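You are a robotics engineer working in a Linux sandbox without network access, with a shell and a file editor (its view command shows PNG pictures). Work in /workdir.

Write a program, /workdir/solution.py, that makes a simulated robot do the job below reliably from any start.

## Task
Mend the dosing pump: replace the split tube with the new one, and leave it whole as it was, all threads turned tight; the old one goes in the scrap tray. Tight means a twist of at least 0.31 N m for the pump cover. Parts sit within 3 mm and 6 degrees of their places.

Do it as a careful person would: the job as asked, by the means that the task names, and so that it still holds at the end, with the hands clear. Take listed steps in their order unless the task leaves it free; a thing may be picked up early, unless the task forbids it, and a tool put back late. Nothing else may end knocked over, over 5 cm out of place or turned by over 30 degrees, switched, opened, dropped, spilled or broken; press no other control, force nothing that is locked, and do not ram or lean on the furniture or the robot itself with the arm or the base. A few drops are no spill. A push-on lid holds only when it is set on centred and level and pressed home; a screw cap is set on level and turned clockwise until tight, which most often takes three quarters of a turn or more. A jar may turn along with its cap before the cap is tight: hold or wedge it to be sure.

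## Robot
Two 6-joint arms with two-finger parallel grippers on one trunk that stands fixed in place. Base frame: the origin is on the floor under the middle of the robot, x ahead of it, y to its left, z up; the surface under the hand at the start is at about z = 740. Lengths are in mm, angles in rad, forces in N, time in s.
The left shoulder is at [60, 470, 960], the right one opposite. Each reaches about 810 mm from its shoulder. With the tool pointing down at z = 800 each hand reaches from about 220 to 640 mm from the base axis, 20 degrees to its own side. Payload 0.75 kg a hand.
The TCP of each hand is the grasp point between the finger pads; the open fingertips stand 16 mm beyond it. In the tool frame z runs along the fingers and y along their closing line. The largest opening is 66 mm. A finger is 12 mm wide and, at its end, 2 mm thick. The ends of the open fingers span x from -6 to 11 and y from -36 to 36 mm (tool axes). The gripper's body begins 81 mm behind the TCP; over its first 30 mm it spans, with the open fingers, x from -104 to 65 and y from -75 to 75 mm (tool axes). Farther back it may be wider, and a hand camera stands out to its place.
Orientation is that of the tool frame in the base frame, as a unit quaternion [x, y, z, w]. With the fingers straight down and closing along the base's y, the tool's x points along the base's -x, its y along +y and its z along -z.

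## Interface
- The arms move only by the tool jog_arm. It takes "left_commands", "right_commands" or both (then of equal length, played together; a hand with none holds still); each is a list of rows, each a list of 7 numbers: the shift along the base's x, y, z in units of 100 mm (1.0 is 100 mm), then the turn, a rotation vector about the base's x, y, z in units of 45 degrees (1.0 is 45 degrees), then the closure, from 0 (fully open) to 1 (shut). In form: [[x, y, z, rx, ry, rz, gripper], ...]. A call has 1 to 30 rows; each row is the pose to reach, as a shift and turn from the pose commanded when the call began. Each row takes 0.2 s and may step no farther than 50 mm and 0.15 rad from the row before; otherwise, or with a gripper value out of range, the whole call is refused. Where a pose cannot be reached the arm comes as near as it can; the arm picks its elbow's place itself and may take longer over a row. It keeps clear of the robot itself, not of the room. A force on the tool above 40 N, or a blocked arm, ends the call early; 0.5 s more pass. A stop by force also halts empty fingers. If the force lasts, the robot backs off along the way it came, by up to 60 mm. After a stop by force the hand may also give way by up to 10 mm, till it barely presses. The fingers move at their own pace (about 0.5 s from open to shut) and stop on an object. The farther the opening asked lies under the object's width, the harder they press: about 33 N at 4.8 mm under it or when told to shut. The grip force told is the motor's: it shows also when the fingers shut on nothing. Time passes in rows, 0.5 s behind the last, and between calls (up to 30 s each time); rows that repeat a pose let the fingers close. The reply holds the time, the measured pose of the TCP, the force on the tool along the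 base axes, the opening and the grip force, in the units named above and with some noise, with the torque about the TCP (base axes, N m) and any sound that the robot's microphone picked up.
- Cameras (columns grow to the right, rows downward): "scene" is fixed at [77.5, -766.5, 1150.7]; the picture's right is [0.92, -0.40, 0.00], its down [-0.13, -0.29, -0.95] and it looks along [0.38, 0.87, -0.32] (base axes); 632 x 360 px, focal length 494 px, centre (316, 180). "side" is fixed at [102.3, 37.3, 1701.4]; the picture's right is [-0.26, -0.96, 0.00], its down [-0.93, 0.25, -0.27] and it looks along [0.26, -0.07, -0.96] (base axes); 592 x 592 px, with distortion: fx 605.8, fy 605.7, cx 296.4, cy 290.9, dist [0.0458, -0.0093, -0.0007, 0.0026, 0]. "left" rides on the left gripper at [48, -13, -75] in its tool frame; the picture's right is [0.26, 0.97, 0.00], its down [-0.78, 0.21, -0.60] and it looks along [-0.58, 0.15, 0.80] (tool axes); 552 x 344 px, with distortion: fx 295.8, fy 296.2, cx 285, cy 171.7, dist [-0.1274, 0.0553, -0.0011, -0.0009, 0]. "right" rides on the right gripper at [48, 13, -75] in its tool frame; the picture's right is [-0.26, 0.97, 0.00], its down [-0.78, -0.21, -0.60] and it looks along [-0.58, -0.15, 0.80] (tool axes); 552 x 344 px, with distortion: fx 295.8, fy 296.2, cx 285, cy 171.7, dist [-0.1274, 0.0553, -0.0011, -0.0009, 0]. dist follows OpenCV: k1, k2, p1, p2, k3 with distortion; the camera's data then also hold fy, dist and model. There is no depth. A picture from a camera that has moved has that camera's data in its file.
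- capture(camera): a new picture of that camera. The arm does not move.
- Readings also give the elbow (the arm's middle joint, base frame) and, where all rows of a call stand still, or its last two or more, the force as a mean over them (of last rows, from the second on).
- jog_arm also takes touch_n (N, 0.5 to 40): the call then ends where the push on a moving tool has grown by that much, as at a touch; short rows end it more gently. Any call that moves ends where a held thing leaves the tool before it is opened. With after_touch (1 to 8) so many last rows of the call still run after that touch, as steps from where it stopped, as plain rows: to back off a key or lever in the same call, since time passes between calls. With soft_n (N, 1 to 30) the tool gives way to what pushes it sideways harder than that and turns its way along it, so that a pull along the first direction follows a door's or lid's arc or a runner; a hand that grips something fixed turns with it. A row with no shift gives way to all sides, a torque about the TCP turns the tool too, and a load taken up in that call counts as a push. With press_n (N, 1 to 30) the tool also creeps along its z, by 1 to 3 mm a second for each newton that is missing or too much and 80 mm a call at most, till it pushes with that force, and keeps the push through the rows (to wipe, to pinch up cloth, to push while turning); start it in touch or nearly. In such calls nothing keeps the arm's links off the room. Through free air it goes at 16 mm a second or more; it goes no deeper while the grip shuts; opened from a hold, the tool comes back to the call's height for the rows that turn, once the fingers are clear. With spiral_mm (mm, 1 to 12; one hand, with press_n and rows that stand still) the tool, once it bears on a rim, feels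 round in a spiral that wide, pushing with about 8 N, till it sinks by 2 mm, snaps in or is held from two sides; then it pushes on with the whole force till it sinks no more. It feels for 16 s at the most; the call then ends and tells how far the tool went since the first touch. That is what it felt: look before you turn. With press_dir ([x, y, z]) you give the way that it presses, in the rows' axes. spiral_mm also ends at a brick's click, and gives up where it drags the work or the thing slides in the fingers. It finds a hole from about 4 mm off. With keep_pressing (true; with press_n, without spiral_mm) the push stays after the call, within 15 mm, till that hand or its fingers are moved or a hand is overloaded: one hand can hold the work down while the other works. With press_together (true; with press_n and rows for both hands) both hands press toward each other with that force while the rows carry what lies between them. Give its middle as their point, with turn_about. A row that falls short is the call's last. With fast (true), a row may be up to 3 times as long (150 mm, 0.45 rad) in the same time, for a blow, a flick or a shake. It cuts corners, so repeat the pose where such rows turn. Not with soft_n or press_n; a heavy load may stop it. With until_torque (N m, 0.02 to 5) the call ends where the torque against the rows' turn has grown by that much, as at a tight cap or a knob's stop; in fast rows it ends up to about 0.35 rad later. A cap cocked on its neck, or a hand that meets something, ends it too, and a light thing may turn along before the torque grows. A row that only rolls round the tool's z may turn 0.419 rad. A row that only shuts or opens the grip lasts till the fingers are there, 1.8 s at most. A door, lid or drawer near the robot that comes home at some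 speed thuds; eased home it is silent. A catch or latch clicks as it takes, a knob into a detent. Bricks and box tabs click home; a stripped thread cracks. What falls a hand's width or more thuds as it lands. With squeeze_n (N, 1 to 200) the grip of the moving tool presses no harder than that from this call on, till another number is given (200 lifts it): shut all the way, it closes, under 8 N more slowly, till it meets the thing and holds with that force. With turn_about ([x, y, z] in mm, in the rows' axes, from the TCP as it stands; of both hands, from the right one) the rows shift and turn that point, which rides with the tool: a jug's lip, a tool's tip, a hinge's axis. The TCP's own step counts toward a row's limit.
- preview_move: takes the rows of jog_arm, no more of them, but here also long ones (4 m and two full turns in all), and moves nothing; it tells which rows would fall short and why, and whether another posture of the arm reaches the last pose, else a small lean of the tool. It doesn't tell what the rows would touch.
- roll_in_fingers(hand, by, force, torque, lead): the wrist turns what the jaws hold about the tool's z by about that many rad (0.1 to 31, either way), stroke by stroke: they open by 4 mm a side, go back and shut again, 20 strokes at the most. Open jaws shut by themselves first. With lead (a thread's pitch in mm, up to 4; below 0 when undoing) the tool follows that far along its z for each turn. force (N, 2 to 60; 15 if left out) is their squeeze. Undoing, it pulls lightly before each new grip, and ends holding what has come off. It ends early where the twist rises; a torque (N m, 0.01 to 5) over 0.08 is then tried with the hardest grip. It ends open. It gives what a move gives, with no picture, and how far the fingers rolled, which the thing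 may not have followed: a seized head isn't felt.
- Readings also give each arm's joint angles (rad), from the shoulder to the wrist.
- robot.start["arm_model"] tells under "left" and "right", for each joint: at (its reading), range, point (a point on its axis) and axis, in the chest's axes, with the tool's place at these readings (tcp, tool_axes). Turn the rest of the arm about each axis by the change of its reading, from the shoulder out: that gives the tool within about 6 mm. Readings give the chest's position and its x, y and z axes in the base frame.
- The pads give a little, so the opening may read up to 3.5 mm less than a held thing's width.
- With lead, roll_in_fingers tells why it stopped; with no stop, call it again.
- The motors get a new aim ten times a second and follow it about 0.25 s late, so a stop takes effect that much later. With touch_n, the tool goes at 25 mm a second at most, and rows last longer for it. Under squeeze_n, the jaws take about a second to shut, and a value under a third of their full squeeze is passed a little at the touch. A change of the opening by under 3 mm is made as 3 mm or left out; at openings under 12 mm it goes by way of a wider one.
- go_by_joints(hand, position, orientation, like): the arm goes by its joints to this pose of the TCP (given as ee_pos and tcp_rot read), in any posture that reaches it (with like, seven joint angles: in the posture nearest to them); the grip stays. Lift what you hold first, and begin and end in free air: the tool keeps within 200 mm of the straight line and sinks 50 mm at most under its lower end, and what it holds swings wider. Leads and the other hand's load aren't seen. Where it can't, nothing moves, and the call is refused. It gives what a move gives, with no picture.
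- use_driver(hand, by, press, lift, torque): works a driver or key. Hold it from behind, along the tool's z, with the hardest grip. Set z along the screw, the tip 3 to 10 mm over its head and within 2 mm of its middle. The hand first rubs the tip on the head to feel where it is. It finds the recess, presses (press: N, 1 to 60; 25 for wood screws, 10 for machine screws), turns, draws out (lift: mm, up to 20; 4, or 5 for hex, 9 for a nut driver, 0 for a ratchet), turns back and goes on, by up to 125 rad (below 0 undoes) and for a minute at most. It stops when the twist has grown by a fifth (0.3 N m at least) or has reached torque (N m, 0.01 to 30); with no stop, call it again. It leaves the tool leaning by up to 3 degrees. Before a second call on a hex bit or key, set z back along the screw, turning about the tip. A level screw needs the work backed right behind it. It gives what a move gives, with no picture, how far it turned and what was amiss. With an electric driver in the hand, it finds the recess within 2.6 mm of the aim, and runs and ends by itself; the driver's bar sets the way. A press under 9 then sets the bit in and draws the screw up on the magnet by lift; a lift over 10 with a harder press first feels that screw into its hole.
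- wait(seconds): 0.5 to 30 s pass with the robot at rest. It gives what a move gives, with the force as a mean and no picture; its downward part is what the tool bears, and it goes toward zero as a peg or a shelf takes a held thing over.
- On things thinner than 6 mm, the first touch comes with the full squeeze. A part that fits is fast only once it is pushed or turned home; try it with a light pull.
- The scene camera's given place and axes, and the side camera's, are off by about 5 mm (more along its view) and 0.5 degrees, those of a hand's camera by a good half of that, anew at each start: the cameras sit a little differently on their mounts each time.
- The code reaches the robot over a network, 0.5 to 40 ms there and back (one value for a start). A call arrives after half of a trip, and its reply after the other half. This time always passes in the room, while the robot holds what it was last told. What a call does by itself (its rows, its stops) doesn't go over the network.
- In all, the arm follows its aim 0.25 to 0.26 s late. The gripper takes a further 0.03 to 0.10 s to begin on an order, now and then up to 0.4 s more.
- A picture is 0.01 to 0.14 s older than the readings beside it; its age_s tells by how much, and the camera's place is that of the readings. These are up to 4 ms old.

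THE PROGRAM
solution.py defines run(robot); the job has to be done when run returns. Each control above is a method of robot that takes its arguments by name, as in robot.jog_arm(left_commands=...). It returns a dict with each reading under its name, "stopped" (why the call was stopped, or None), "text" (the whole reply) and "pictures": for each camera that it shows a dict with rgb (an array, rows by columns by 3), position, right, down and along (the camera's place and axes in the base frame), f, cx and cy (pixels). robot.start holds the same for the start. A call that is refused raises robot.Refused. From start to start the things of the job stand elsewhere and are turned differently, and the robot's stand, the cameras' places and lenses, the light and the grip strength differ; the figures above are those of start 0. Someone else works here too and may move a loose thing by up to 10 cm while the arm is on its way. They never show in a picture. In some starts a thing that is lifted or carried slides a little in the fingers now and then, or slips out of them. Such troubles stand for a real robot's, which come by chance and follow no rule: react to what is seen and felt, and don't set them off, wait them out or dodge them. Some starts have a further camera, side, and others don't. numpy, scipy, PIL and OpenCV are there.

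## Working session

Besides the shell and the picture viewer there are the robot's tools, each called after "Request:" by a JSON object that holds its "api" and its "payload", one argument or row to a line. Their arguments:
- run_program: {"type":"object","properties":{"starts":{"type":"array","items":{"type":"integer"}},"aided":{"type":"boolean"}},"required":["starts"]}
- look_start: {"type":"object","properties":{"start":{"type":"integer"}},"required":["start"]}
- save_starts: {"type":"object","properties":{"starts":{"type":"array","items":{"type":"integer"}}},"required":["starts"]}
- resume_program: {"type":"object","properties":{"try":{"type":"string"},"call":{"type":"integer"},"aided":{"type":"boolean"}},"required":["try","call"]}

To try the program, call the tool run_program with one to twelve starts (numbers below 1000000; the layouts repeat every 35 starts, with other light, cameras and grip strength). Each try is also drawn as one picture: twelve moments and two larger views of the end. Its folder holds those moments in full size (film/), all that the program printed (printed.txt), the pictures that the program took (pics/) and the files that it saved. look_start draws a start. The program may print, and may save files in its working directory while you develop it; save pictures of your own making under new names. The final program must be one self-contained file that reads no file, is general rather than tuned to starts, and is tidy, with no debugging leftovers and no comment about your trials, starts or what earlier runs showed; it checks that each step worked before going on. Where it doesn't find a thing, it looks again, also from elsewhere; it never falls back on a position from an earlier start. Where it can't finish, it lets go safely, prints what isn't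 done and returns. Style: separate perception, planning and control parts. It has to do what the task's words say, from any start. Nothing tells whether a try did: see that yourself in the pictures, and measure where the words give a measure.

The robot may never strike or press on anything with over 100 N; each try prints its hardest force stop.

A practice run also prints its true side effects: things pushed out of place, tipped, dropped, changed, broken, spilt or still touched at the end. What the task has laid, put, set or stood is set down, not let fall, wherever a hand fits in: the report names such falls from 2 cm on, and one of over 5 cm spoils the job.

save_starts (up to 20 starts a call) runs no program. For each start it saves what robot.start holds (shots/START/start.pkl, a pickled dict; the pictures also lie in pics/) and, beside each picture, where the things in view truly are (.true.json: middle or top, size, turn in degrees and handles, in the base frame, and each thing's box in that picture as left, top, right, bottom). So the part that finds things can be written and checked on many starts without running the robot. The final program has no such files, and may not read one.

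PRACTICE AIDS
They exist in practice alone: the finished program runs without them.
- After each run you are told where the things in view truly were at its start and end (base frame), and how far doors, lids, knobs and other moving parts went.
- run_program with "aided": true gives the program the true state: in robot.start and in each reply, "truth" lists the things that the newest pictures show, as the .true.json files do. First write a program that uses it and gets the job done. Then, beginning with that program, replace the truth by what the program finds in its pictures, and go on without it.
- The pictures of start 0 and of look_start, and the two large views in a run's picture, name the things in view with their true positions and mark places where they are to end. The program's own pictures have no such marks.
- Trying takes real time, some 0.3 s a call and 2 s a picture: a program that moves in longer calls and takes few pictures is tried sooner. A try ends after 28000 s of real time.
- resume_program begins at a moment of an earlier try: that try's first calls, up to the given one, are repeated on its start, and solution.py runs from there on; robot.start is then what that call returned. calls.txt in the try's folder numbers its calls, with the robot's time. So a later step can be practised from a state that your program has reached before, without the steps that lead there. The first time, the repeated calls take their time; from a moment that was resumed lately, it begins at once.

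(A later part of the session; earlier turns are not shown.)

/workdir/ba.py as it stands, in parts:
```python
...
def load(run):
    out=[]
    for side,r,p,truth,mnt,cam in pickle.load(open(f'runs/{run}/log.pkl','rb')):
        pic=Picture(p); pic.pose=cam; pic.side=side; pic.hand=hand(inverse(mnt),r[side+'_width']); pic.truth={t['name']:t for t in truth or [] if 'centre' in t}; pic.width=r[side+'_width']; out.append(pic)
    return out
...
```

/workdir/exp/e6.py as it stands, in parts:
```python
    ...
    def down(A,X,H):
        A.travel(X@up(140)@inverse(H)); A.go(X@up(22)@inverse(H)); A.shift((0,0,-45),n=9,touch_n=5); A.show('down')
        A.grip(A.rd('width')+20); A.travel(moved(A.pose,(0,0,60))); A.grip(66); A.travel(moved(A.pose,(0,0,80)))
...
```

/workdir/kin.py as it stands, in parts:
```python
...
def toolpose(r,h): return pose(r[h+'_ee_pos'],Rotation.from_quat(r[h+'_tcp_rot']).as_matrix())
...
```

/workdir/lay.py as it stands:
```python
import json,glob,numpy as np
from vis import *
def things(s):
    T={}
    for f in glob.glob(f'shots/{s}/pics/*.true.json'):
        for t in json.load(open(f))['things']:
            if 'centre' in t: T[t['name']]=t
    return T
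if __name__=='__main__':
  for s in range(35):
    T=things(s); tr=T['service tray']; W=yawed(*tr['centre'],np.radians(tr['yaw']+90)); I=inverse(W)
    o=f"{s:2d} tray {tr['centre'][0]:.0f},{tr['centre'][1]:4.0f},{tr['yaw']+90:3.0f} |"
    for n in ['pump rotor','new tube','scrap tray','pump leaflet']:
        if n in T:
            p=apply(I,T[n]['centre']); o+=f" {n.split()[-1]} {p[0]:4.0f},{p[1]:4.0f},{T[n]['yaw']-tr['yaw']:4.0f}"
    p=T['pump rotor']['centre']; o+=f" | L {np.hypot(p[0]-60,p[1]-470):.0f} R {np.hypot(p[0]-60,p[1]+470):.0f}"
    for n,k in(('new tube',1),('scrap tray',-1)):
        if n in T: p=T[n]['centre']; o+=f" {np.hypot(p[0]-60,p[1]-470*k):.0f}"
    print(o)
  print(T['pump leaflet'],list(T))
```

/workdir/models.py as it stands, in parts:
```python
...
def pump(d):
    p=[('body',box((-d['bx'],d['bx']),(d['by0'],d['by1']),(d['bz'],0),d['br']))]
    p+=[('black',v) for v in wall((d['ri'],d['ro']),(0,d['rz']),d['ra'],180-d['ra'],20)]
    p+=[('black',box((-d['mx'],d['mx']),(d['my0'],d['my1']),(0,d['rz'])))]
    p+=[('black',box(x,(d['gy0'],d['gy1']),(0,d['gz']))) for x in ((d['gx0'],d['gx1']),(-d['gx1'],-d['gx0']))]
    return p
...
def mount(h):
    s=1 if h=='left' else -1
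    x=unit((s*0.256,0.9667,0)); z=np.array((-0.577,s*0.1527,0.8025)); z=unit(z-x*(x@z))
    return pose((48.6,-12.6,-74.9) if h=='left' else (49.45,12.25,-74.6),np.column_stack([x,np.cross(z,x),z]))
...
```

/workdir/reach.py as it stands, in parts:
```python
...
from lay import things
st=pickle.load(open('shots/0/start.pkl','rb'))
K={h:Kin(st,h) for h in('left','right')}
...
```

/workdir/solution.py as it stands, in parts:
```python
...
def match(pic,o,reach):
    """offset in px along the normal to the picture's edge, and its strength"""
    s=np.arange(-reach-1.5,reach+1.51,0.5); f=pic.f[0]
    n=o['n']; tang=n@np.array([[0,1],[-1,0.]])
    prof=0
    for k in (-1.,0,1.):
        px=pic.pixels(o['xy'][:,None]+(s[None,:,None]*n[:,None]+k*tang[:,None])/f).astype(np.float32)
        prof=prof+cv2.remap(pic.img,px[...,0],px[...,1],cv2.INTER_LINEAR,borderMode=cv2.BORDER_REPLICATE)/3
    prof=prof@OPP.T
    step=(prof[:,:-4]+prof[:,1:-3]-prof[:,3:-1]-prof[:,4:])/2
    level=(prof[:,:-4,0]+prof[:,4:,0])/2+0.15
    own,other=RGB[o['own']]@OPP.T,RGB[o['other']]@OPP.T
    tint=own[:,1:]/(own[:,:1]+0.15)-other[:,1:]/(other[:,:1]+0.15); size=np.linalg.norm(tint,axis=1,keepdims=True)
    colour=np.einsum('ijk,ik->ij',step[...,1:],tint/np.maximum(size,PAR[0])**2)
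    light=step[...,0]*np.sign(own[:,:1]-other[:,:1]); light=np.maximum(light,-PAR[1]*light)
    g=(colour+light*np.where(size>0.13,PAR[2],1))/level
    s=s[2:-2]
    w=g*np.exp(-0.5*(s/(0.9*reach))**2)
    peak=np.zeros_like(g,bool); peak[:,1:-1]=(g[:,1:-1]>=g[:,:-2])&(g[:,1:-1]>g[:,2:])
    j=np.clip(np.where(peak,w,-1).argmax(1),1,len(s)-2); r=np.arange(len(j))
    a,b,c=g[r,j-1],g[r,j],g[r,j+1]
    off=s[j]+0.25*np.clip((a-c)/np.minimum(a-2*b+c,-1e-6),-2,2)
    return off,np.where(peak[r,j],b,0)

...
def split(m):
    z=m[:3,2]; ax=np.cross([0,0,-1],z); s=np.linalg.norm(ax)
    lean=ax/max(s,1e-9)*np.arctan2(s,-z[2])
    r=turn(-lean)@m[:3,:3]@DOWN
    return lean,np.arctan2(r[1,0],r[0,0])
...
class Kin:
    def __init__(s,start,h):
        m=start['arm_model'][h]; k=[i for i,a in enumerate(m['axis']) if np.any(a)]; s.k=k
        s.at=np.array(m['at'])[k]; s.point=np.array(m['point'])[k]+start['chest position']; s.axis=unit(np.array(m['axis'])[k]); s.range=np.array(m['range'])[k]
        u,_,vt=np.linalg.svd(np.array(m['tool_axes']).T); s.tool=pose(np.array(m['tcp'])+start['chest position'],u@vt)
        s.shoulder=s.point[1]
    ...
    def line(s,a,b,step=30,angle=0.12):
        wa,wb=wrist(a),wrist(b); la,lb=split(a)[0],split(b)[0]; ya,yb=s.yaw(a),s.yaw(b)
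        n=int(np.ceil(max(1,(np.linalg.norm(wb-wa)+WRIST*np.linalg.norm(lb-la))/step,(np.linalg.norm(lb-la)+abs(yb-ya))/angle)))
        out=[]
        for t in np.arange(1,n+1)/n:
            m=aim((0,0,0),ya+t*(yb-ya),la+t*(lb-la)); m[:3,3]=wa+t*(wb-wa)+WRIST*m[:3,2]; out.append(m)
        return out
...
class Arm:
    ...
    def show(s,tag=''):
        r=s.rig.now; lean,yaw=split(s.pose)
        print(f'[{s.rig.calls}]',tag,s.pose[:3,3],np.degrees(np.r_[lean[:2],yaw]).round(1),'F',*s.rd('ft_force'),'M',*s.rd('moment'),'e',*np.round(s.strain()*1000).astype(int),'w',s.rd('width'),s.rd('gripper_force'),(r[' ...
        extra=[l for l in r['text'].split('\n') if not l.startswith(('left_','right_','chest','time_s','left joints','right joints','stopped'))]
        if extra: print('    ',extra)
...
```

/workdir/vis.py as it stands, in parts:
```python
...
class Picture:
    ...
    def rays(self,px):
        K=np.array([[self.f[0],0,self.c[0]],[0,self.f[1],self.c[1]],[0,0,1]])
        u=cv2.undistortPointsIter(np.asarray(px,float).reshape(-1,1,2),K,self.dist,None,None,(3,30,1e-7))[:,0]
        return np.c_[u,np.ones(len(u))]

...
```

```bash
cd /workdir && df -h . | tail -1; du -sh runs; python3 - <<'E'
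from lay import things
for s in range(35):
    T=things(s); p=T['dosing pump']
    print(s,[T[n]['yaw']-p['yaw'] for n in('pump rotor','pump cover','split tube') if n in T],p['size'],p['centre'][2],end=' | ')
E
grep -n "capture" runs/013_start0/calls.txt | head -3; head -c 900 runs/013_start0/calls.txt; python3 - <<'E'
import pickle
L=pickle.load(open('/workdir/runs/013_start0/log.pkl','rb'))
print(L[0][1].keys()); print(L[0][2].keys())
E
```

```text
/dev/vda        252G  2.1G   80G   3% /
273M	runs
0 [0.0, 0.0, 0.0] [130.0, 145.0, 88.0] 789.0 | 1 [0.0, 0.0, 0.0] [130.0, 145.0, 88.0] 789.0 | 2 [0.0, 0.0, 0.0] [130.0, 145.0, 88.0] 789.0 | 3 [0.0, 0.0, 0.0] [130.0, 145.0, 88.0] 789.0 | 4 [0.0, 0.0, 0.0] [130.0, 145.0, 88.0] 789.0 | 5 [0.0, 0.0, 0.0] [130.0, 145.0, 88.0] 789.0 | 6 [0.0, 0.0, 0.0] [130.0, 145.0, 88.0] 789.0 | 7 [0.0, 0.0, 0.0] [130.0, 145.0, 88.0] 789.0 | 8 [0.0, 0.0, 0.0] [130.0, 145.0, 88.0] 789.0 | 9 [0.0, 0.0, 0.0] [130.0, 145.0, 88.0] 789.0 | 10 [0.0, 0.0, 0.0] [130.0, 145.0, 88.0] 789.0 | 11 [0.0, 0.0, 0.0] [130.0, 145.0, 88.0] 789.0 | 12 [0.0, 0.0, 0.0] [130.0, 145.0, 88.0] 789.0 | 13 [0.0, 0.0, 0.0] [130.0, 145.0, 88.0] 789.0 | 14 [0.0, 0.0, 0.0] [130.0, 145.0, 88.0] 789.0 | 15 [0.0, 0.0, 0.0] [130.0, 145.0, 88.0] 789.0 | 16 [0.0, 0.0, 0.0] [130.0, 145.0, 88.0] 789.0 | 17 [0.0, 0.0, 0.0] [130.0, 145.0, 88.0] 789.0 | 18 [0.0, 0.0, 0.0] [130.0, 145.0, 88.0] 789.0 | 19 [0.0, 0.0, 0.0] [130.0, 145.0, 88.0] 789.0 | 20 [0.0, 0.0, 0.0] [130.0, 145.0, 88.0] 789.0 | 21 [0.0, 0.0, 0.0] [130.0, 145.0, 88.0] 789.0 | 22 [0.0, 0.0, 0.0] [130.0, 145.0, 88.0] 789.0 | 23 [0.0, 0.0, 0.0] [130.0, 145.0, 88.0] 789.0 | 24 [0.0, 0.0, 0.0] [130.0, 145.0, 88.0] 789.0 | 25 [0.0, 0.0, 0.0] [130.0, 145.0, 88.0] 789.0 | 26 [0.0, 0.0, 0.0] [130.0, 145.0, 88.0] 789.0 | 27 [0.0,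 0.0, 0.0] [130.0, 145.0, 88.0] 789.0 | 28 [0.0, 0.0, 0.0] [130.0, 145.0, 88.0] 789.0 | 29 [0.0, 0.0, 0.0] [130.0, 145.0, 88.0] 789.0 | 30 [0.0, 0.0, 0.0] [130.0, 145.0, 88.0] 789.0 | 31 [0.0, 0.0, 0.0] [130.0, 145.0, 88.0] 789.0 | 32 [0.0, 0.0, 0.0] [130.0, 145.0, 88.0] 789.0 | 33 [0.0, 0.0, 0.0] [130.0, 145.0, 88.0] 789.0 | 34 [0.0, 0.0, 0.0] [130.0, 145.0, 88.0] 789.0 | 3:3 6.2 s capture
8:8 11.6 s capture
18:18 31.2 s capture
1 2.5 s jog_arm
2 6.2 s jog_arm
3 6.2 s capture
4 8.0 s jog_arm
5 9.3 s jog_arm
6 10.5 s jog_arm
7 11.6 s jog_arm
8 11.6 s capture
9 12.9 s jog_arm
10 14.1 s jog_arm
11 15.2 s jog_arm
12 16.8 s jog_arm
13 22.6 s jog_arm
14 26.1 s jog_arm
15 27.7 s jog_arm
16 28.8 s jog_arm
17 31.1 s jog_arm
18 31.2 s capture
19 32.5 s jog_arm
20 33.6 s jog_arm
21 34.8 s jog_arm
22 36.3 s jog_arm
23 38.8 s jog_arm
24 40.1 s jog_arm
25 40.1 s capture
26 41.7 s jog_arm
27 45.0 s jog_arm
28 46.9 s jog_arm
29 48.7 s jog_arm
30 50.3 s jog_arm
31 51.8 s jog_arm
32 53.3 s jog_arm
33 54.9 s jog_arm
34 60.6 s jog_arm
35 61.7 s jog_arm
36 61.8 s capture
37 63.5 s jog_arm
38 64.9 s jog_arm
39 64.9 s capture
40 66.3 s jog_arm
41 67.9 s jog_arm
42 69.0 s jog_arm
43 70.1 s jog_arm
44 71.3 s jog_arm
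45 71.3 s capture
46 72.9 s jog_arm
47 72.9 s capture
48 74.4 s jog_arm
49 74.5 s capture
50 76.0 s jog_arm
51 76.1 s captdict_keys(['stopped', 'text', 'time_s', 'left_ee_pos', 'left_tcp_rot', 'left_ft_force', 'left_moment', 'left_width', 'left_gripper_force', 'left_joint angles', 'left_elbow', 'right_ee_pos', 'right_tcp_rot', 'right_ft_force', 'right_moment', 'right_width', 'right_gripper_force', 'right_joint angles', 'right_elbow', "right joints allow a turn about the tool's z of", 'chest position', 'chest axes', 'truth'])
dict_keys(['position', 'right', 'down', 'along', 'f', 'cx', 'cy', 'fy', 'dist', 'model', 'age_s', 'rgb'])
```

```bash
mkdir -p /workdir/src && cd /workdir/src && cat > 0_geometry.py <<'E'
"""Mend the dosing pump: replace its split tube with the new one.

The cover is unscrewed and set aside with the rotor, the split tube goes into
the scrap tray, and new tube, rotor and cover go back into the pump.

The parts are found in the hand cameras' pictures by their colours and outlines.
The arms are soft, so every close move is corrected by a new picture.

Lengths are in mm and angles in rad; a pose is a 4 x 4 matrix in the base frame.
"""
from collections import namedtuple
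from itertools import product

import cv2
import numpy as np
from scipy.spatial import ConvexHull
from scipy.spatial.transform import Rotation


class Setback(Exception):
    """A step did not work out."""


# =============================================================================
# Geometry
# =============================================================================

TOOL_DOWN = np.diag([-1.0, 1.0, -1.0])


def pose(position=(0, 0, 0), rotation=None):
    m = np.eye(4)
    m[:3, 3] = position
    if rotation is not None:
        m[:3, :3] = rotation
    return m


def turn(vector):
    return Rotation.from_rotvec(vector).as_matrix()


def rotvec(m):
    return Rotation.from_matrix(m[:3, :3]).as_rotvec()


def upright(position, yaw=0.0):
    return pose(position, turn((0, 0, yaw)))


def lifted(height, yaw=0.0):
    return upright((0, 0, height), yaw)


def moved(m, shift):
    return pose(m[:3, 3] + shift, m[:3, :3])


def pivoted(m, vector, centre):
    """The pose m turned by a rotation vector about a point."""
    rotation = turn(vector)
    return pose(centre - rotation @ centre, rotation) @ m


def inverse(m):
    return pose(-m[:3, :3].T @ m[:3, 3], m[:3, :3].T)


def apply(m, points):
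    return np.asarray(points) @ m[:3, :3].T + m[:3, 3]


def length(v):
    return np.linalg.norm(v, axis=-1)


def unit(v):
    return np.asarray(v, float) / length(v)[..., None]


def wrap(angle):
    return (angle + np.pi) % (2 * np.pi) - np.pi


def lean_and_yaw(m):
    """Splits a rotation into a turn about the vertical and a lean that follows it."""
    axis = np.cross((0, 0, 1), m[:3, 2])
    lean = axis / max(length(axis), 1e-9) * np.arctan2(length(axis), m[2, 2])
    level = turn(-lean) @ m[:3, :3]
    return lean, np.arctan2(level[1, 0], level[0, 0])


def tilt_of(m):
    return length(lean_and_yaw(m)[0])


def yaw_of(m):
    return lean_and_yaw(m)[1]


def aim(position, yaw=0.0, lean=(0, 0, 0)):
    """A pose of the tool with the fingers pointing down."""
    return pose(position, turn(lean) @ turn((0, 0, yaw)) @ TOOL_DOWN)


def box(x, y, z, rounding=0.0):
    signs = np.array(list(product((-1, 1), repeat=3)))
    bevel = unit(list(product((0, 1), repeat=3))[1:]) - 1
    corners = np.array(list(product(x, y, z)), float)
    return np.unique((corners[:, None] + rounding * signs[:, None] * bevel).reshape(-1, 3), axis=0)


def prism(radius, z, sides, centre=(0, 0)):
    angles = (np.arange(sides) + 0.5) * 2 * np.pi / sides
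    return np.array([(centre[0] + radius * np.cos(a), centre[1] + radius * np.sin(a), h)
                     for h in z for a in angles])


def hose(path, radius):
    """The straight pieces of a round hose along a level path."""
    steps = unit(np.diff(path, axis=0))
    side = unit(np.cross(np.vstack([steps[:1], steps[:-1] + steps[1:], steps[-1:]]), (0, 0, 1)))
    angles = np.linspace(0, 2 * np.pi, 12, endpoint=False)[:, None]
    rings = [point + radius * (np.cos(angles) * s + np.sin(angles) * (0, 0, 1))
             for point, s in zip(path, side)]
    return [np.vstack(pair) for pair in zip(rings, rings[1:])]


def curved_wall(radii, z, degrees, pieces):
    angles = np.radians(np.linspace(*degrees, pieces + 1))
    return [np.array([(r * np.cos(a), r * np.sin(a), h) for a in pair for r in radii for h in z])
            for pair in zip(angles, angles[1:])]


class Shape:
    """A body made of convex solids, each given as (material, corner points)."""

    def __init__(self, solids):
        self.materials = np.array([material for material, _ in solids])
        self.points = np.vstack([points for _, points in solids])
        self.centres = np.array([points.mean(0) for _, points in solids])
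        self.radii = [length(points - points.mean(0)).max() for _, points in solids]
        self.faces, edges = [], []
        for index, (_, points) in enumerate(solids):
            hull = ConvexHull(points)
            self.faces.append(np.unique(hull.equations.round(5), axis=0))
            normal = hull.equations[:, :3]
            for face, corner in product(range(len(normal)), range(3)):
                other = hull.neighbors[face, corner]
                if other > face and normal[face] @ normal[other] < 0.99999:
                    ends = points[np.delete(hull.simplices[face], corner)]
                    edges.append((ends, normal[[face, other]], index))
        self.edge_ends, self.edge_normals, self.edge_solid = map(np.array, zip(*edges))

    def cast(self, origin, rays):
        """How far along each ray the body is met, and in which material."""
        depth, material = np.full(len(rays), np.inf), np.zeros(len(rays), int)
        squares = (rays * rays).sum(1)
        for faces, centre, radius, stuff in zip(self.faces, self.centres - origin, self.radii, self.materials):
            near = np.flatnonzero((rays @ centre) ** 2 >= (centre @ centre - radius ** 2) * squares)
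            if len(near):
                slope = rays[near] @ faces[:, :3].T
                reach = -(faces[:, :3] @ origin + faces[:, 3]) / np.where(np.abs(slope) < 1e-12, 1e-12, slope)
                enter = np.where(slope < 0, reach, 0).max(1)
                hit = (enter < np.where(slope >= 0, reach, np.inf).min(1)) & (enter < depth[near])
                depth[near[hit]], material[near[hit]] = enter[hit], stuff
        return depth, material

    def clearance(self, points):
        """About how near the nearest of the points comes to the body."""
        return min((points @ faces[:, :3].T + faces[:, 3]).max(1).min() for faces in self.faces)
E
cat > 1_models.py <<'E'


# =============================================================================
# The parts and the hand
# =============================================================================
# The pump's frame lies on top of its body, in the middle of the ring; the tube's
# block points along -y. A part that sits in its place has this same frame.

TABLE_Z, TRAY_Z, PUMP_Z = 740.0, 745.0, 807.0
PITCH = 4.0
FULL_OPENING = 66.0

WHITE, GREY, BLACK, FINGER, BROWN, CREAM, YELLOW, BLUE, STEEL, RED = range(10)
COLOURS = np.array([(0.9, 0.9, 0.9), (0.5, 0.52, 0.57), (0.15, 0.15, 0.16), (0.08, 0.08, 0.08),
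                    (0.5, 0.32, 0.17), (0.9, 0.86, 0.68), (0.75, 0.62, 0.15), (0.08, 0.22, 0.6),
                    (0.65, 0.68, 0.7), (0.8, 0.15, 0.13)])


class Part:
    """A thing of the job.

    foot: height of its underside in its own frame.
    handle: where the fingers take it; they close along its y.
    width, opening: its thickness there, and how far the fingers open for it.
    """

    def __init__(self, name, solids, foot=0.0, handle=(0, 0, 0), width=0.0, opening=FULL_OPENING):
        self.name, self.shape, self.foot = name, Shape(solids), foot
        self.handle, self.width, self.opening = np.array(handle, float), width, opening
        self.middle = (self.shape.points.min(0) + self.shape.points.max(0)) / 2


def pump_solids():
    ring = curved_wall((37, 43.1), (0, 25.7), (-40.5, 220.5), 20)
    divider = box((-9.7, 9.7), (-42, -36.4), (0, 25.7))
    guides = [box(x, (-82, -60.5), (0, 8)) for x in ((31.5, 35.8), (-35.8, -31.5))]
    return ([(GREY, box((-65, 65), (-87.5, 57.5), (-60, 0), 4.3)),
             (STEEL, box((-3.4, 3.4), (-3.4, 3.4), (18.5, 19)))]
            + [(BLACK, solid) for solid in ring + [divider] + guides])


def tube_solids(material):
    loop = [(29.7 * np.cos(a), 29.7 * np.sin(a)) for a in np.radians(np.linspace(-38.1, 218.1, 19))]
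    path = np.array([(x, y, 5.4) for x, y in [(21, -64.5), (21, -26)] + loop + [(-21, -26), (-21, -64.5)]])
    block = box((-30, 30), (-79, -64.5), (0, 32.2), 2)
    return [(material, solid) for solid in [block] + hose(path, 5)]


def rotor_solids():
    pins = [(STEEL, prism(2.5, (18, 18.3), 12, (x, 0))) for x in (-18, 18)]
    return [(YELLOW, prism(31.8, (14.5, 18), 40)), (YELLOW, prism(10.8, (18, 36), 8))] + pins


def scrap_tray_solids():
    sides = [box(x, (-105, 105), (0, 30)) for x in ((-57.5, -54.5), (54.5, 57.5))]
    ends = [box((-57.5, 57.5), y, (0, 30)) for y in ((-105, -102), (102, 105))]
    return [(RED, solid) for solid in [box((-57.5, 57.5), (-105, 105), (0, 4))] + sides + ends]


PUMP = Part("pump", pump_solids(), foot=TRAY_Z - PUMP_Z)
SCRAP_TRAY = Part("scrap tray", scrap_tray_solids())
OLD_TUBE = Part("split tube", tube_solids(BROWN), handle=(0, -71.75, 26), width=14, opening=34)
NEW_TUBE = Part("new tube", tube_solids(CREAM), handle=(0, -71.75, 26), width=14, opening=34)
ROTOR = Part("rotor", rotor_solids(), handle=(0, 0, 37), width=20, opening=38)
# The cover is clear, so only its blue wing is modelled.
COVER = Part("cover", [(BLUE, box((-30, 30), (-5.8, 5.8), (43.5, 66), 2.4))],
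             foot=19, handle=(0, 0, 64), width=11, opening=40)

# One finger in the tool's frame, measured from its pad.
BLADE = np.array([(-0.85, 0.06, 16.1), (9.1, 0.06, 16.1), (-0.85, 1.92, 16.1), (9.1, 1.92, 16.1),
                  (-21.05, 5.63, -40), (20.25, 13.6, -40), (-21.05, 25, -40), (20.25, 26.45, -40)])
KNUCKLE = np.array([(x, y, z) for y in (9, 25) for x, z in
                    ((14, -30), (21, -37), (28, -45), (30, -52), (27, -60), (20, -72), (-10, -72), (-10, -36))]
                   + [(-25, 6, -42), (-25, 8, -72), (8, 5.5, -40)])
BLADES = {side: Shape([(FINGER, BLADE * (1, side, 1))]) for side in (1, -1)}
KNUCKLES = {side: Shape([(FINGER, KNUCKLE * (1, side, 1))]) for side in (1, -1)}
GRIPPER_BODY = np.array(list(product(np.linspace(-104, 65, 12), np.linspace(-75, 75, 11), (-81, -111))))


def placed_fingers(shapes, tool, opening):
    return [(shape, tool @ pose((0, side * opening / 2, 0))) for side, shape in shapes.items()]


def hand_points(opening):
    """Points on the fingers and on the gripper's body, in the tool's frame."""
    finger = np.vstack([np.linspace(BLADE[:4], BLADE[4:], 6).reshape(-1, 3), KNUCKLE]) + (0, opening / 2, 0)
    return np.vstack([finger, finger * (1, -1, 1), GRIPPER_BODY])
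E
cd /workdir; python3 - <<'E'
import pickle
from kin import *
from models import mount
for s in (0,1,2,7):
    st=pickle.load(open(f'shots/{s}/start.pkl','rb'))
    for h in ('left','right'):
        pic=Picture(st['pictures'][h]); n=inverse(toolpose(st,h))@pic.pose
        print(s,h,n[:3,3],np.degrees(rotvec(inverse(mount(h))@n)),mount(h)[:3,3],pic.f,pic.c,pic.dist,pic.w,pic.h)
E
```

```text
0 left [ 48.42 -12.69 -74.75] [ 0.01 -0.04 -0.05] [ 48.6 -12.6 -74.9] [295.8 296.2] [285.  171.7] [-0.13  0.06 -0.   -0.    0.  ] 552 344
0 right [ 49.42  12.35 -74.64] [ 0.13  0.04 -0.02] [ 49.45  12.25 -74.6 ] [295.8 296.2] [285.  171.7] [-0.13  0.06 -0.   -0.    0.  ] 552 344
1 left [ 48.52 -12.93 -75.07] [-0.1   0.06 -0.05] [ 48.6 -12.6 -74.9] [295.8 296.2] [285.  171.7] [-0.13  0.06 -0.   -0.    0.  ] 552 344
1 right [ 49.35  12.65 -74.6 ] [-0.07  0.   -0.04] [ 49.45  12.25 -74.6 ] [295.8 296.2] [285.  171.7] [-0.13  0.06 -0.   -0.    0.  ] 552 344
2 left [ 48.57 -12.74 -74.96] [ 0.13 -0.05  0.09] [ 48.6 -12.6 -74.9] [295.8 296.2] [285.  171.7] [-0.13  0.06 -0.   -0.    0.  ] 552 344
2 right [ 49.78  12.09 -74.81] [0.15 0.01 0.08] [ 49.45  12.25 -74.6 ] [295.8 296.2] [285.  171.7] [-0.13  0.06 -0.   -0.    0.  ] 552 344
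7 left [ 48.45 -12.7  -74.8 ] [-0.03 -0.    0.04] [ 48.6 -12.6 -74.9] [295.8 296.2] [285.  171.7] [-0.13  0.06 -0.   -0.    0.  ] 552 344
7 right [ 49.44  12.4  -74.67] [-0.06 -0.12  0.02] [ 49.45  12.25 -74.6 ] [295.8 296.2] [285.  171.7] [-0.13  0.06 -0.   -0.    0.  ] 552 344
```

```bash
cd /workdir/src && cat > 2_perception.py <<'E'


# =============================================================================
# Perception
# =============================================================================

# Brightness, yellow against blue, red against green.
OPPONENT = np.array([(1 / 3, 1 / 3, 1 / 3), (0.5, 0.5, -1), (1, -1, 0)])
SHADES = COLOURS @ OPPONENT.T
TINTS = SHADES[:, 1:] / (SHADES[:, :1] + 0.15)

# How an outline is fitted: how far edges are sought in each round (px), and
# how far the pose is expected to be off (x, y, z and the turns about them).
Search = namedtuple("Search", "reaches spread")
WIDE = Search((30, 20, 14, 9, 6, 4, 3), (30, 30, 30, 0.15, 0.15, 0.15))
NEAR = Search((8, 5, 3, 2.5), (3, 3, 3, 0.006, 0.006, 0.03))
HELD = Search((10, 7, 4, 3, 2.5), (3, 0.5, 3, 0.01, 0.1, 0.02))

Outline = namedtuple("Outline", "points normals inner outer")
Fit = namedtuple("Fit", "pose edges share")


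class Picture:
    """A picture freed of its colour cast, with its camera and the fingers in it."""

    def __init__(self, data, camera=None, fingers=()):
        self.camera, self.fingers = camera, list(fingers)
        self.focal = np.array([data["f"], data.get("fy", data["f"])])
        self.centre = np.array([data["cx"], data["cy"]])
        self.distortion = np.array(data.get("dist", np.zeros(5)), float)
        rgb = np.asarray(data["rgb"], np.float32)
        self.size = np.array(rgb.shape[1::-1])
        smooth = cv2.GaussianBlur(rgb, (0, 0), 1.2)[::2, ::2].reshape(-1, 3)
        low, high = smooth.min(1), smooth.max(1)
        greys = smooth[(low > 45) & (high < 248) & (low > 0.68 * high)]
        cast = np.ones(3)
        if len(greys) > 100:
            greys = greys[greys.mean(1) >= np.median(greys.mean(1))]
            cast = np.median(greys / greys.mean(1, keepdims=True), axis=0)
        white = np.percentile(smooth.mean(1), 93) + 1
        self.shades = (rgb / cast / white @ OPPONENT.T).astype(np.float32)

    def pixels(self, xy):
        """Where points of the plane at depth 1 appear."""
        x, y = xy[..., 0], xy[..., 1]
        k1, k2, p1, p2, k3 = self.distortion
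        r2 = np.minimum(x * x + y * y, 2.5)
        radial = 1 + r2 * (k1 + r2 * (k2 + r2 * k3))
        bent = np.stack([x * radial + 2 * p1 * x * y + p2 * (r2 + 2 * x * x),
                         y * radial + 2 * p2 * x * y + p1 * (r2 + 2 * y * y)], -1)
        return bent * self.focal + self.centre

    def contains(self, xy):
        pixels = self.pixels(xy)
        return ((pixels > 4) & (pixels < self.size - 5)).all(-1)

    def sample(self, image, xy):
        pixels = self.pixels(xy).astype(np.float32)
        return cv2.remap(image, pixels[..., 0], pixels[..., 1], cv2.INTER_LINEAR,
                         borderMode=cv2.BORDER_REPLICATE)


def flat(points):
    """Points in the camera's frame, projected on the plane at depth 1."""
    return points[..., :2] / np.maximum(points[..., 2:], 1e-3)


def render(bodies, xy):
    """Depth and material seen along rays; bodies are (shape, pose in the camera's frame)."""
    rays = np.c_[xy, np.ones(len(xy))]
    depth, material = np.full(len(rays), np.inf), np.full(len(rays), WHITE)
    for shape, m in bodies:
        back = inverse(m)
        reach, stuff = shape.cast(back[:3, 3], rays @ back[:3, :3].T)
        nearer = reach < depth
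        depth[nearer], material[nearer] = reach[nearer], stuff[nearer]
    return depth, material


def silhouette(picture, shape, m):
    """Points every few pixels round each solid of a shape, with outward normals and materials."""
    facing = np.einsum("efk,ek->ef", shape.edge_normals, inverse(m)[:3, 3] - shape.edge_ends[:, 0]) > 0
    ends = apply(m, shape.edge_ends)
    rim = (facing[:, 0] != facing[:, 1]) & (ends[..., 2] > 8).all(1)
    a, b, solid = ends[rim, 0], ends[rim, 1], shape.edge_solid[rim]
    along = flat(b) - flat(a)
    size = length(along) * picture.focal[0] + 1e-9
    marks = np.arange(1.5, size.sum(), 3.0)
    edge = np.searchsorted(np.cumsum(size), marks)
    t = 1 - (np.cumsum(size)[edge] - marks) / size[edge]
    a, b, solid = a[edge], b[edge], solid[edge]
    t = t * a[:, 2] / (t * a[:, 2] + (1 - t) * b[:, 2])
    points = a + t[:, None] * (b - a)
    normals = unit(along[edge, ::-1] * (1, -1))
    normals *= np.sign(((flat(points) - flat(apply(m, shape.centres[solid]))) * normals).sum(1))[:, None]
    shown = picture.contains(flat(points))
    return points[shown], normals[shown], shape.materials[solid[shown]]


def visible_outline(picture, bodies, others):
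    """The part of the bodies' outline that is in view and has another material beside it."""
    points, normals, inner = map(np.concatenate, zip(*(silhouette(picture, *body) for body in bodies)))
    beside = np.vstack([flat(points) + normals * step / picture.focal[0] for step in (-3, -0.3, 1, 3)])
    depth, material = (values.reshape(4, -1) for values in render(bodies + others, beside))
    keep = (material[1] == inner) & (depth[1] > points[:, 2] - 6)
    keep &= (material[2] != inner) & (depth[2] > points[:, 2] - 4) & (material[3] == material[2])
    keep &= (inner == FINGER) | ((material[0] != FINGER) & (material[2] != FINGER))
    return Outline(points[keep], normals[keep], inner[keep], material[2, keep])


def find_edges(picture, outline, reach):
    """How far outside each point of an outline the picture has a fitting edge (px), and how clearly."""
    steps = np.arange(-reach - 1.5, reach + 1.6, 0.5)
    across = flat(outline.points)[:, None] + steps[:, None] * outline.normals[:, None] / picture.focal[0]
    along = outline.normals[:, None, ::-1] * (1, -1) / picture.focal[0]
    profile = sum(picture.sample(picture.shades, across + k * along) for k in (-1, 0, 1)) / 3
    change = (profile[:, :-4] + profile[:, 1:-3] - profile[:, 3:-1] - profile[:, 4:]) / 2
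    level = (profile[:, :-4, 0] + profile[:, 4:, 0]) / 2 + 0.15
    tint = TINTS[outline.inner] - TINTS[outline.outer]
    contrast = length(tint)[:, None]
    colour = np.einsum("ijk,ik->ij", change[..., 1:], tint / np.maximum(contrast, 0.18) ** 2)
    light = change[..., 0] * np.sign(SHADES[outline.inner, :1] - SHADES[outline.outer, :1])
    strength = (colour + np.maximum(light, -0.6 * light) * np.where(contrast > 0.13, 0.5, 1)) / level
    steps = steps[3:-3]
    before, here, after = strength[:, :-2], strength[:, 1:-1], strength[:, 2:]
    peaks = np.where((here >= before) & (here > after), here, 0)
    best = np.arange(len(peaks)), (peaks * np.exp(-0.5 * (steps / (0.9 * reach)) ** 2)).argmax(1)
    bend = np.minimum(before[best] - 2 * here[best] + after[best], -1e-6)
    offsets = steps[best[1]] + 0.25 * np.clip((before[best] - after[best]) / bend, -2, 2)
    return offsets, np.clip((peaks[best] - 0.04) / 0.2, 0, 1)


def fit_outline(picture, group, guess, others, search, frame=None):
    """Moves a group of (shape, offset) from a guessed pose till its outline lies on the picture's edges.

    All poses are in the camera's frame; the search's spread counts along and about the given frame.
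    """
    frame = guess if frame is None else frame
    prior = np.diag(1 / np.square(search.spread))
    shift, m = np.zeros(6), guess
    for reach in search.reaches:
        outline = visible_outline(picture, [(shape, m @ offset) for shape, offset in group], others)
        if len(outline.points) < 15:
            return Fit(m, 0, 0.0)
        offsets, clarity = find_edges(picture, outline, reach)
        slope = np.c_[outline.normals, -(outline.normals * flat(outline.points)).sum(1)]
        slope *= picture.focal[0] / outline.points[:, 2:]
        lever = np.cross(outline.points - apply(frame, shift[:3]), slope)
        jacobian = np.c_[slope @ frame[:3, :3], lever @ frame[:3, :3]]
        step = np.zeros(6)
        for scale in np.geomspace(reach, max(0.6, reach / 5), 8):
            weights = clarity / (1 + ((offsets - jacobian @ step) / scale) ** 2) ** 2 / 4
            step = np.linalg.solve(jacobian.T * weights @ jacobian + prior,
                                   jacobian.T * weights @ offsets - prior @ shift)
        shift += step
        m = frame @ pose(shift[:3], turn(shift[3:])) @ inverse(frame) @ guess
    matched = (np.abs(offsets - jacobian @ step) < 1.2) & (clarity > 0.2)
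    return Fit(m, len(matched), matched.mean())


def calibrate_mount(data, nominal, opening):
    """The hand camera's pose in the tool's frame, from how it sees the fingers."""
    picture, tool = Picture(data), inverse(nominal)
    blades = placed_fingers(BLADES, np.eye(4), opening)
    for reaches in ((30, 24, 18, 12), (8, 5, 3, 3)):
        search = Search(reaches, (4, 4, 4, 0.006, 0.006, 0.006))
        fit = fit_outline(picture, blades, tool, placed_fingers(KNUCKLES, tool, opening), search)
        tool = fit.pose
    return inverse(tool) if fit.share > 0.4 else nominal


class Scene:
    """Where the parts were last seen. The mounted ones sit in the pump and move with it."""

    def __init__(self):
        self.poses = {}
        self.mounted = [OLD_TUBE, ROTOR, COVER]

    def group(self, part):
        """The parts that move with a part, with their poses in its frame."""
        members = [part] + (self.mounted if part is PUMP else [])
        return {member: inverse(self.poses[part]) @ self.poses[member] if part in self.poses else np.eye(4)
                for member in members}

    def put(self, part, m):
        self.poses.update({member: m @ offset for member, offset in self.group(part).items()})

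    def in_pump(self, part):
        return inverse(self.poses[PUMP]) @ self.poses[part]

    def top(self, without):
        return max(apply(m, part.shape.points)[:, 2].max() for part, m in self.poses.items() if part is not without)

    def fit(self, picture, part, guess, search, frame=None):
        view, group = inverse(picture.camera), self.group(part)
        others = picture.fingers + [(other.shape, view @ m) for other, m in self.poses.items() if other not in group]
        fit = fit_outline(picture, [(member.shape, offset) for member, offset in group.items()], view @ guess,
                          others, search, None if frame is None else view @ frame)
        return fit._replace(pose=picture.camera @ fit.pose)

    def track(self, picture, part, search, frame=None):
        """Refines the pose of a part; tells whether it is where it was expected."""
        fit = self.fit(picture, part, self.poses[part], search, frame)
        seen = fit.edges >= 30 and fit.share > 0.45
        if seen:
            self.put(part, fit.pose)
        return seen

    def find(self, picture, part):
        """Seeks a part in the whole picture; tells whether it is there."""
        return False
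E
cat > 3_planning.py <<'E'


# =============================================================================
# Planning
# =============================================================================

WRIST = 199.7           # from the TCP back to the middle of the wrist
SPAN_LIMIT = 600.0      # from the shoulder to the wrist, with the elbow still bent
ROLL_LIMIT = 2.95


def wrist_of(tool):
    return tool[:3, 3] - WRIST * tool[:3, 2]


class Kinematics:
    """The joints of one arm."""

    def __init__(self, start, side):
        model = start["arm_model"][side]
        self.used = [index for index, axis in enumerate(model["axis"]) if np.any(axis)]
        self.zero, self.ranges = np.array(model["at"])[self.used], np.array(model["range"])[self.used]
        self.points = np.array(model["point"])[self.used] + start["chest position"]
        self.axes = unit(np.array(model["axis"])[self.used])
        self.tool = pose(np.add(model["tcp"], start["chest position"]),
                         Rotation.from_matrix(np.transpose(model["tool_axes"])).as_matrix())
        self.shoulder = self.points[1]

    def chain(self, joints):
        """The tool's pose, and each joint's axis with a point on it."""
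        m, axes, points = np.eye(4), [], []
        for point, axis, rotation in zip(self.points, self.axes, turn(self.axes * (joints - self.zero)[:, None])):
            axes.append(m[:3, :3] @ axis)
            points.append(apply(m, point))
            m = m @ pose(point - rotation @ point, rotation)
        return m @ self.tool, np.array(axes), np.array(points)

    def forward(self, joints):
        return self.chain(joints)[0]

    def refine(self, goal, joints):
        """The joint angles for a pose near that of the given ones."""
        for _ in range(40):
            tool, axes, points = self.chain(joints)
            error = np.r_[goal[:3, 3] - tool[:3, 3], WRIST * rotvec(goal @ inverse(tool))]
            jacobian = np.c_[np.cross(axes, tool[:3, 3] - points), WRIST * axes].T
            step = np.linalg.solve(jacobian.T @ jacobian + 2 * np.eye(6), jacobian.T @ error)
            joints = joints + step / max(1, np.abs(step).max() / 0.3)
            joints[2] = max(joints[2], 0.24)
            if np.abs(step).max() < 5e-5:
                break
        return joints

    def solve(self, goal, joints):
        for waypoint in self.path(self.forward(joints), goal, 200, 0.8):
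            joints = self.refine(waypoint, joints)
        return joints

    def sag(self, joints):
        """How far the arm's weight bends each joint away from its command."""
        tool, _, points = self.chain(joints)
        outward = unit((wrist_of(tool) - self.shoulder) * (1, 1, 0))
        to_tool, to_wrist = (tool[:3, 3] - points) @ outward, (wrist_of(tool) - points) @ outward
        return -1e-3 * ((0, 0.03, 0.018, 0, 0, 0) * to_wrist + (0, 0.01, 0.01, 0, 0.03, 0) * to_tool
                        + (0, 0, 0, 0, 2, 0))

    def lean_and_yaw(self, tool):
        """The tool's lean, and its yaw counted so that no path leads through the roll joint's stop."""
        lean, yaw = lean_and_yaw(tool @ pose(rotation=TOOL_DOWN))
        x, y, _ = wrist_of(tool) - self.shoulder
        heading = np.arctan2(y, x)
        return lean, heading + wrap(yaw - heading)

    def path(self, start, goal, step=30, angle=0.12):
        """Poses that lead the wrist along a straight line."""
        (lean, yaw), (last_lean, last_yaw) = self.lean_and_yaw(start), self.lean_and_yaw(goal)
        way, tipping = wrist_of(goal) - wrist_of(start), length(last_lean - lean)
        count = int(max((length(way) + WRIST * tipping) / step, (tipping + abs(last_yaw - yaw)) / angle)) + 1
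        poses = []
        for t in np.linspace(0, 1, count + 1)[1:]:
            tool = aim((0, 0, 0), yaw + t * (last_yaw - yaw), lean + t * (last_lean - lean))
            poses.append(moved(tool, wrist_of(start) + t * way - wrist_of(tool)))
        return poses

    def span(self, tool):
        return length(wrist_of(tool) - self.shoulder)

    def within_reach(self, tool):
        """The pose, leaning outward by as little as lets the arm reach it."""
        axis = unit(np.cross(tool[:3, 3] - self.shoulder, (0, 0, 1)))
        for _ in range(200):
            if self.span(tool) <= SPAN_LIMIT:
                break
            tool = pivoted(tool, 0.004 * axis, tool[:3, 3])
        return tool

    def allows(self, tool):
        joints = self.solve(tool, self.zero)
        margin = np.minimum(joints - self.ranges[:, 0], self.ranges[:, 1] - joints)
        return margin.min() > 0.2 and length(self.forward(joints)[:3, 3] - tool[:3, 3]) < 1


def hand_is_clear(scene, part, tool):
    """Whether the opened hand keeps off the table and off everything but the part."""
    points = apply(tool, hand_points(part.opening))
    return points[:, 2].min() > TABLE_Z and all(
        other.shape.clearance(apply(inverse(m), points)) > 1.5
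        for other, m in scene.poses.items() if other is not part and other not in scene.mounted)


def plan_hold(arms, scene, part, target):
    """The arm, and the tool's pose in the part's frame, that take a part from where it is to a target.

    The tool may lean about its closing line to gain reach, best with the camera on the upper side.
    """
    options = []
    for arm, flip, lean in product(arms, (0, np.pi), np.radians(np.arange(-15, 50, 5))):
        hold = aim(part.handle, flip) @ pose(rotation=turn((0, lean, 0)))
        tools = [scene.poses[part] @ hold, target @ hold]
        span = max(arm.kinematics.span(moved(tool, (0, 0, 30))) for tool in tools)
        if span < SPAN_LIMIT:
            cost = (lean / (0.4 if lean > 0 else 0.2)) ** 2 + (max(span - 560, 0) / 35) ** 2 + span / 1000
            options.append((cost, arm, hold, tools))
    for _, arm, hold, tools in sorted(options, key=lambda option: option[0]):
        if all(arm.kinematics.allows(tool) and hand_is_clear(scene, part, tool) for tool in tools):
            return arm, hold
    raise Setback(f"no hand can move the {part.name}")


def plan_wing_grip(arm, cover, direction):
    """The tool's pose on the cover's wing that leaves the wrist the longest turn (1: to undo)."""
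    tools = [arm.kinematics.within_reach(cover @ aim(COVER.handle, flip)) for flip in (0, np.pi)]
    rolls = [arm.kinematics.solve(tool, arm.kinematics.zero)[5] for tool in tools]
    return tools[np.argmax([direction * roll if abs(roll) < ROLL_LIMIT else -np.inf for roll in rolls])]


def plan_views(arms, near):
    """Arms and tool poses that look down on the table, those with the best view of a point first."""
    spots = [np.array(spot) for spot in product((230, 330, 430), range(-480, 481, 120))]
    spots.sort(key=lambda spot: length((spot + (90, 0) - near[:2]) * (1.5, 1)))
    views = []
    for x, y in spots:
        arm = min(arms, key=lambda arm: arm.kinematics.span(aim((x, y, 1000))))
        if 250 < arm.kinematics.span(aim((x, y, 1000))) - 60:
            views.append((arm, arm.kinematics.within_reach(aim((x, y, 1000)))))
    return views
E
cat > 4_control.py <<'E'


# =============================================================================
# Control
# =============================================================================

# How far a joint's command can lead the joint before its friction gives way.
PLAY = np.array([3.5, 12.5, 7.5, 1.5, 1.5, 5.0]) / 1000
ROWS_PER_CALL = 26


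class Link:
    """The robot and its latest readings."""

    def __init__(self, robot):
        self.robot, self.readings = robot, dict(robot.start)

    def call(self, name, **arguments):
        try:
            reply = getattr(self.robot, name)(**arguments)
        except self.robot.Refused as refusal:
            raise Setback(f"the robot refused a call ({refusal})") from refusal
        self.readings.update(reply)
        return reply


class Arm:
    """One arm with its gripper and camera.

    The joints sag and stick, so moves are planned on the joints' commands with both allowed for.
    """

    def __init__(self, link, side):
        self.link, self.side = link, side
        self.kinematics = Kinematics(link.readings, side)
        self.reading_errors = np.zeros(6)
        self.closure = 0.0
        self.load = self.load_pose = None
        self.assume_command(np.zeros(6))
        data = link.readings["pictures"][side]
        axes = Rotation.from_matrix(np.transpose([data["right"], data["down"], data["along"]]))
        nominal = inverse(self.pose) @ pose(data["position"], axes.as_matrix())
        self.mount = calibrate_mount(data, nominal, self.opening)

    # ---- readings

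    def reading(self, name):
        return self.link.readings[f"{self.side}_{name}"]

    @property
    def joints(self):
        return np.array(self.reading("joint angles"))[self.kinematics.used]

    @property
    def opening(self):
        return self.reading("width")

    @property
    def pose(self):
        read = pose(self.reading("ee_pos"), Rotation.from_quat(self.reading("tcp_rot")).as_matrix())
        forward = self.kinematics.forward
        return forward(self.joints + self.reading_errors) @ inverse(forward(self.joints)) @ read

    def look(self):
        data = self.link.call("capture", camera=self.side)["pictures"][self.side]
        tool = inverse(self.mount)
        fingers = placed_fingers(BLADES, tool, self.opening) + placed_fingers(KNUCKLES, tool, self.opening)
        return Picture(data, self.pose @ self.mount, fingers)

    def level(self, seen, height):
        """Corrects the joints' readings by a thing that stands level at a known height.

        Returns what that does to the poses seen from here.
        """
        before = self.pose
        _, axes, points = self.kinematics.chain(self.joints + self.reading_errors)
        jacobian = np.c_[axes[:, :2], np.cross(axes, seen[:3, 3] - points)[:, 2]].T
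        error = np.r_[-lean_and_yaw(seen)[0][:2], height - seen[2, 3]] + jacobian @ self.reading_errors
        gain = np.square((0, 0.01, 0.01, 0.03, 0.03, 0))[:, None] * jacobian.T
        noise = np.diag(np.square((0.002, 0.002, 1.5)))
        self.reading_errors = gain @ np.linalg.solve(jacobian @ gain + noise, error)
        return self.pose @ inverse(before)

    # ---- commands

    def assume_command(self, slack):
        """Reckons the commanded pose from the readings and from how far the command leads each joint."""
        self.slack = slack
        self.command = self.kinematics.forward(self.joints + self.kinematics.sag(self.joints) + slack)

    def commanded_joints(self):
        return self.kinematics.refine(self.command, self.joints)

    def strain(self):
        return self.commanded_joints() - self.joints - self.kinematics.sag(self.joints)

    def send(self, commands, rest=1, **options):
        """Plays commanded poses, the last one some rows longer; returns why it stopped early, if it did."""
        commands = commands + commands[-1:] * rest
        for first in range(0, len(commands), ROWS_PER_CALL):
            batch, strain = commands[first:first + ROWS_PER_CALL], self.strain()
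            rows = [np.r_[(m[:3, 3] - self.command[:3, 3]) / 100, rotvec(m @ inverse(self.command)) / (np.pi / 4),
                          self.closure].tolist() for m in batch]
            stopped = self.link.call("jog_arm", **{f"{self.side}_commands": rows}, **options)["stopped"]
            if stopped:
                self.assume_command(np.zeros(6))
            else:
                self.command = batch[-1]
                self.slack = np.clip(self.slack + self.strain() - strain, -PLAY, PLAY)
            if self.load and self.opening < self.load.width / 2:
                name, self.load = self.load.name, None
                raise Setback(f"the {name} slipped out of the fingers")
            if stopped:
                return stopped
        return None

    def go(self, goal, **options):
        """One move to a pose, which ends within a few millimetres of it."""
        kinematics, joints = self.kinematics, self.joints
        actual = joints + self.reading_errors
        change = kinematics.solve(goal @ inverse(self.pose) @ kinematics.forward(actual), actual) - actual
        taut = self.commanded_joints() + np.where(np.abs(change) > 0.0009, np.sign(change) * PLAY - self.slack, 0)
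        start = kinematics.forward(taut)
        end = kinematics.forward(taut + change + kinematics.sag(joints + change) - kinematics.sag(joints))
        return self.send([start] + kinematics.path(start, end), **options)

    def travel(self, goal):
        """A move through free air."""
        stopped = self.go(self.kinematics.within_reach(goal))
        self.assume_command(self.slack)
        if stopped:
            raise Setback(f"the {self.side} arm was {stopped}")

    def rise(self, height):
        self.travel(moved(self.pose, (0, 0, height)))

    def settle(self, goal, tolerance, tries=5):
        """Repeats the move till the readings agree with the goal."""
        goal = self.kinematics.within_reach(goal)
        for _ in range(tries):
            shift, angle = goal[:3, 3] - self.pose[:3, 3], rotvec(goal @ inverse(self.pose))
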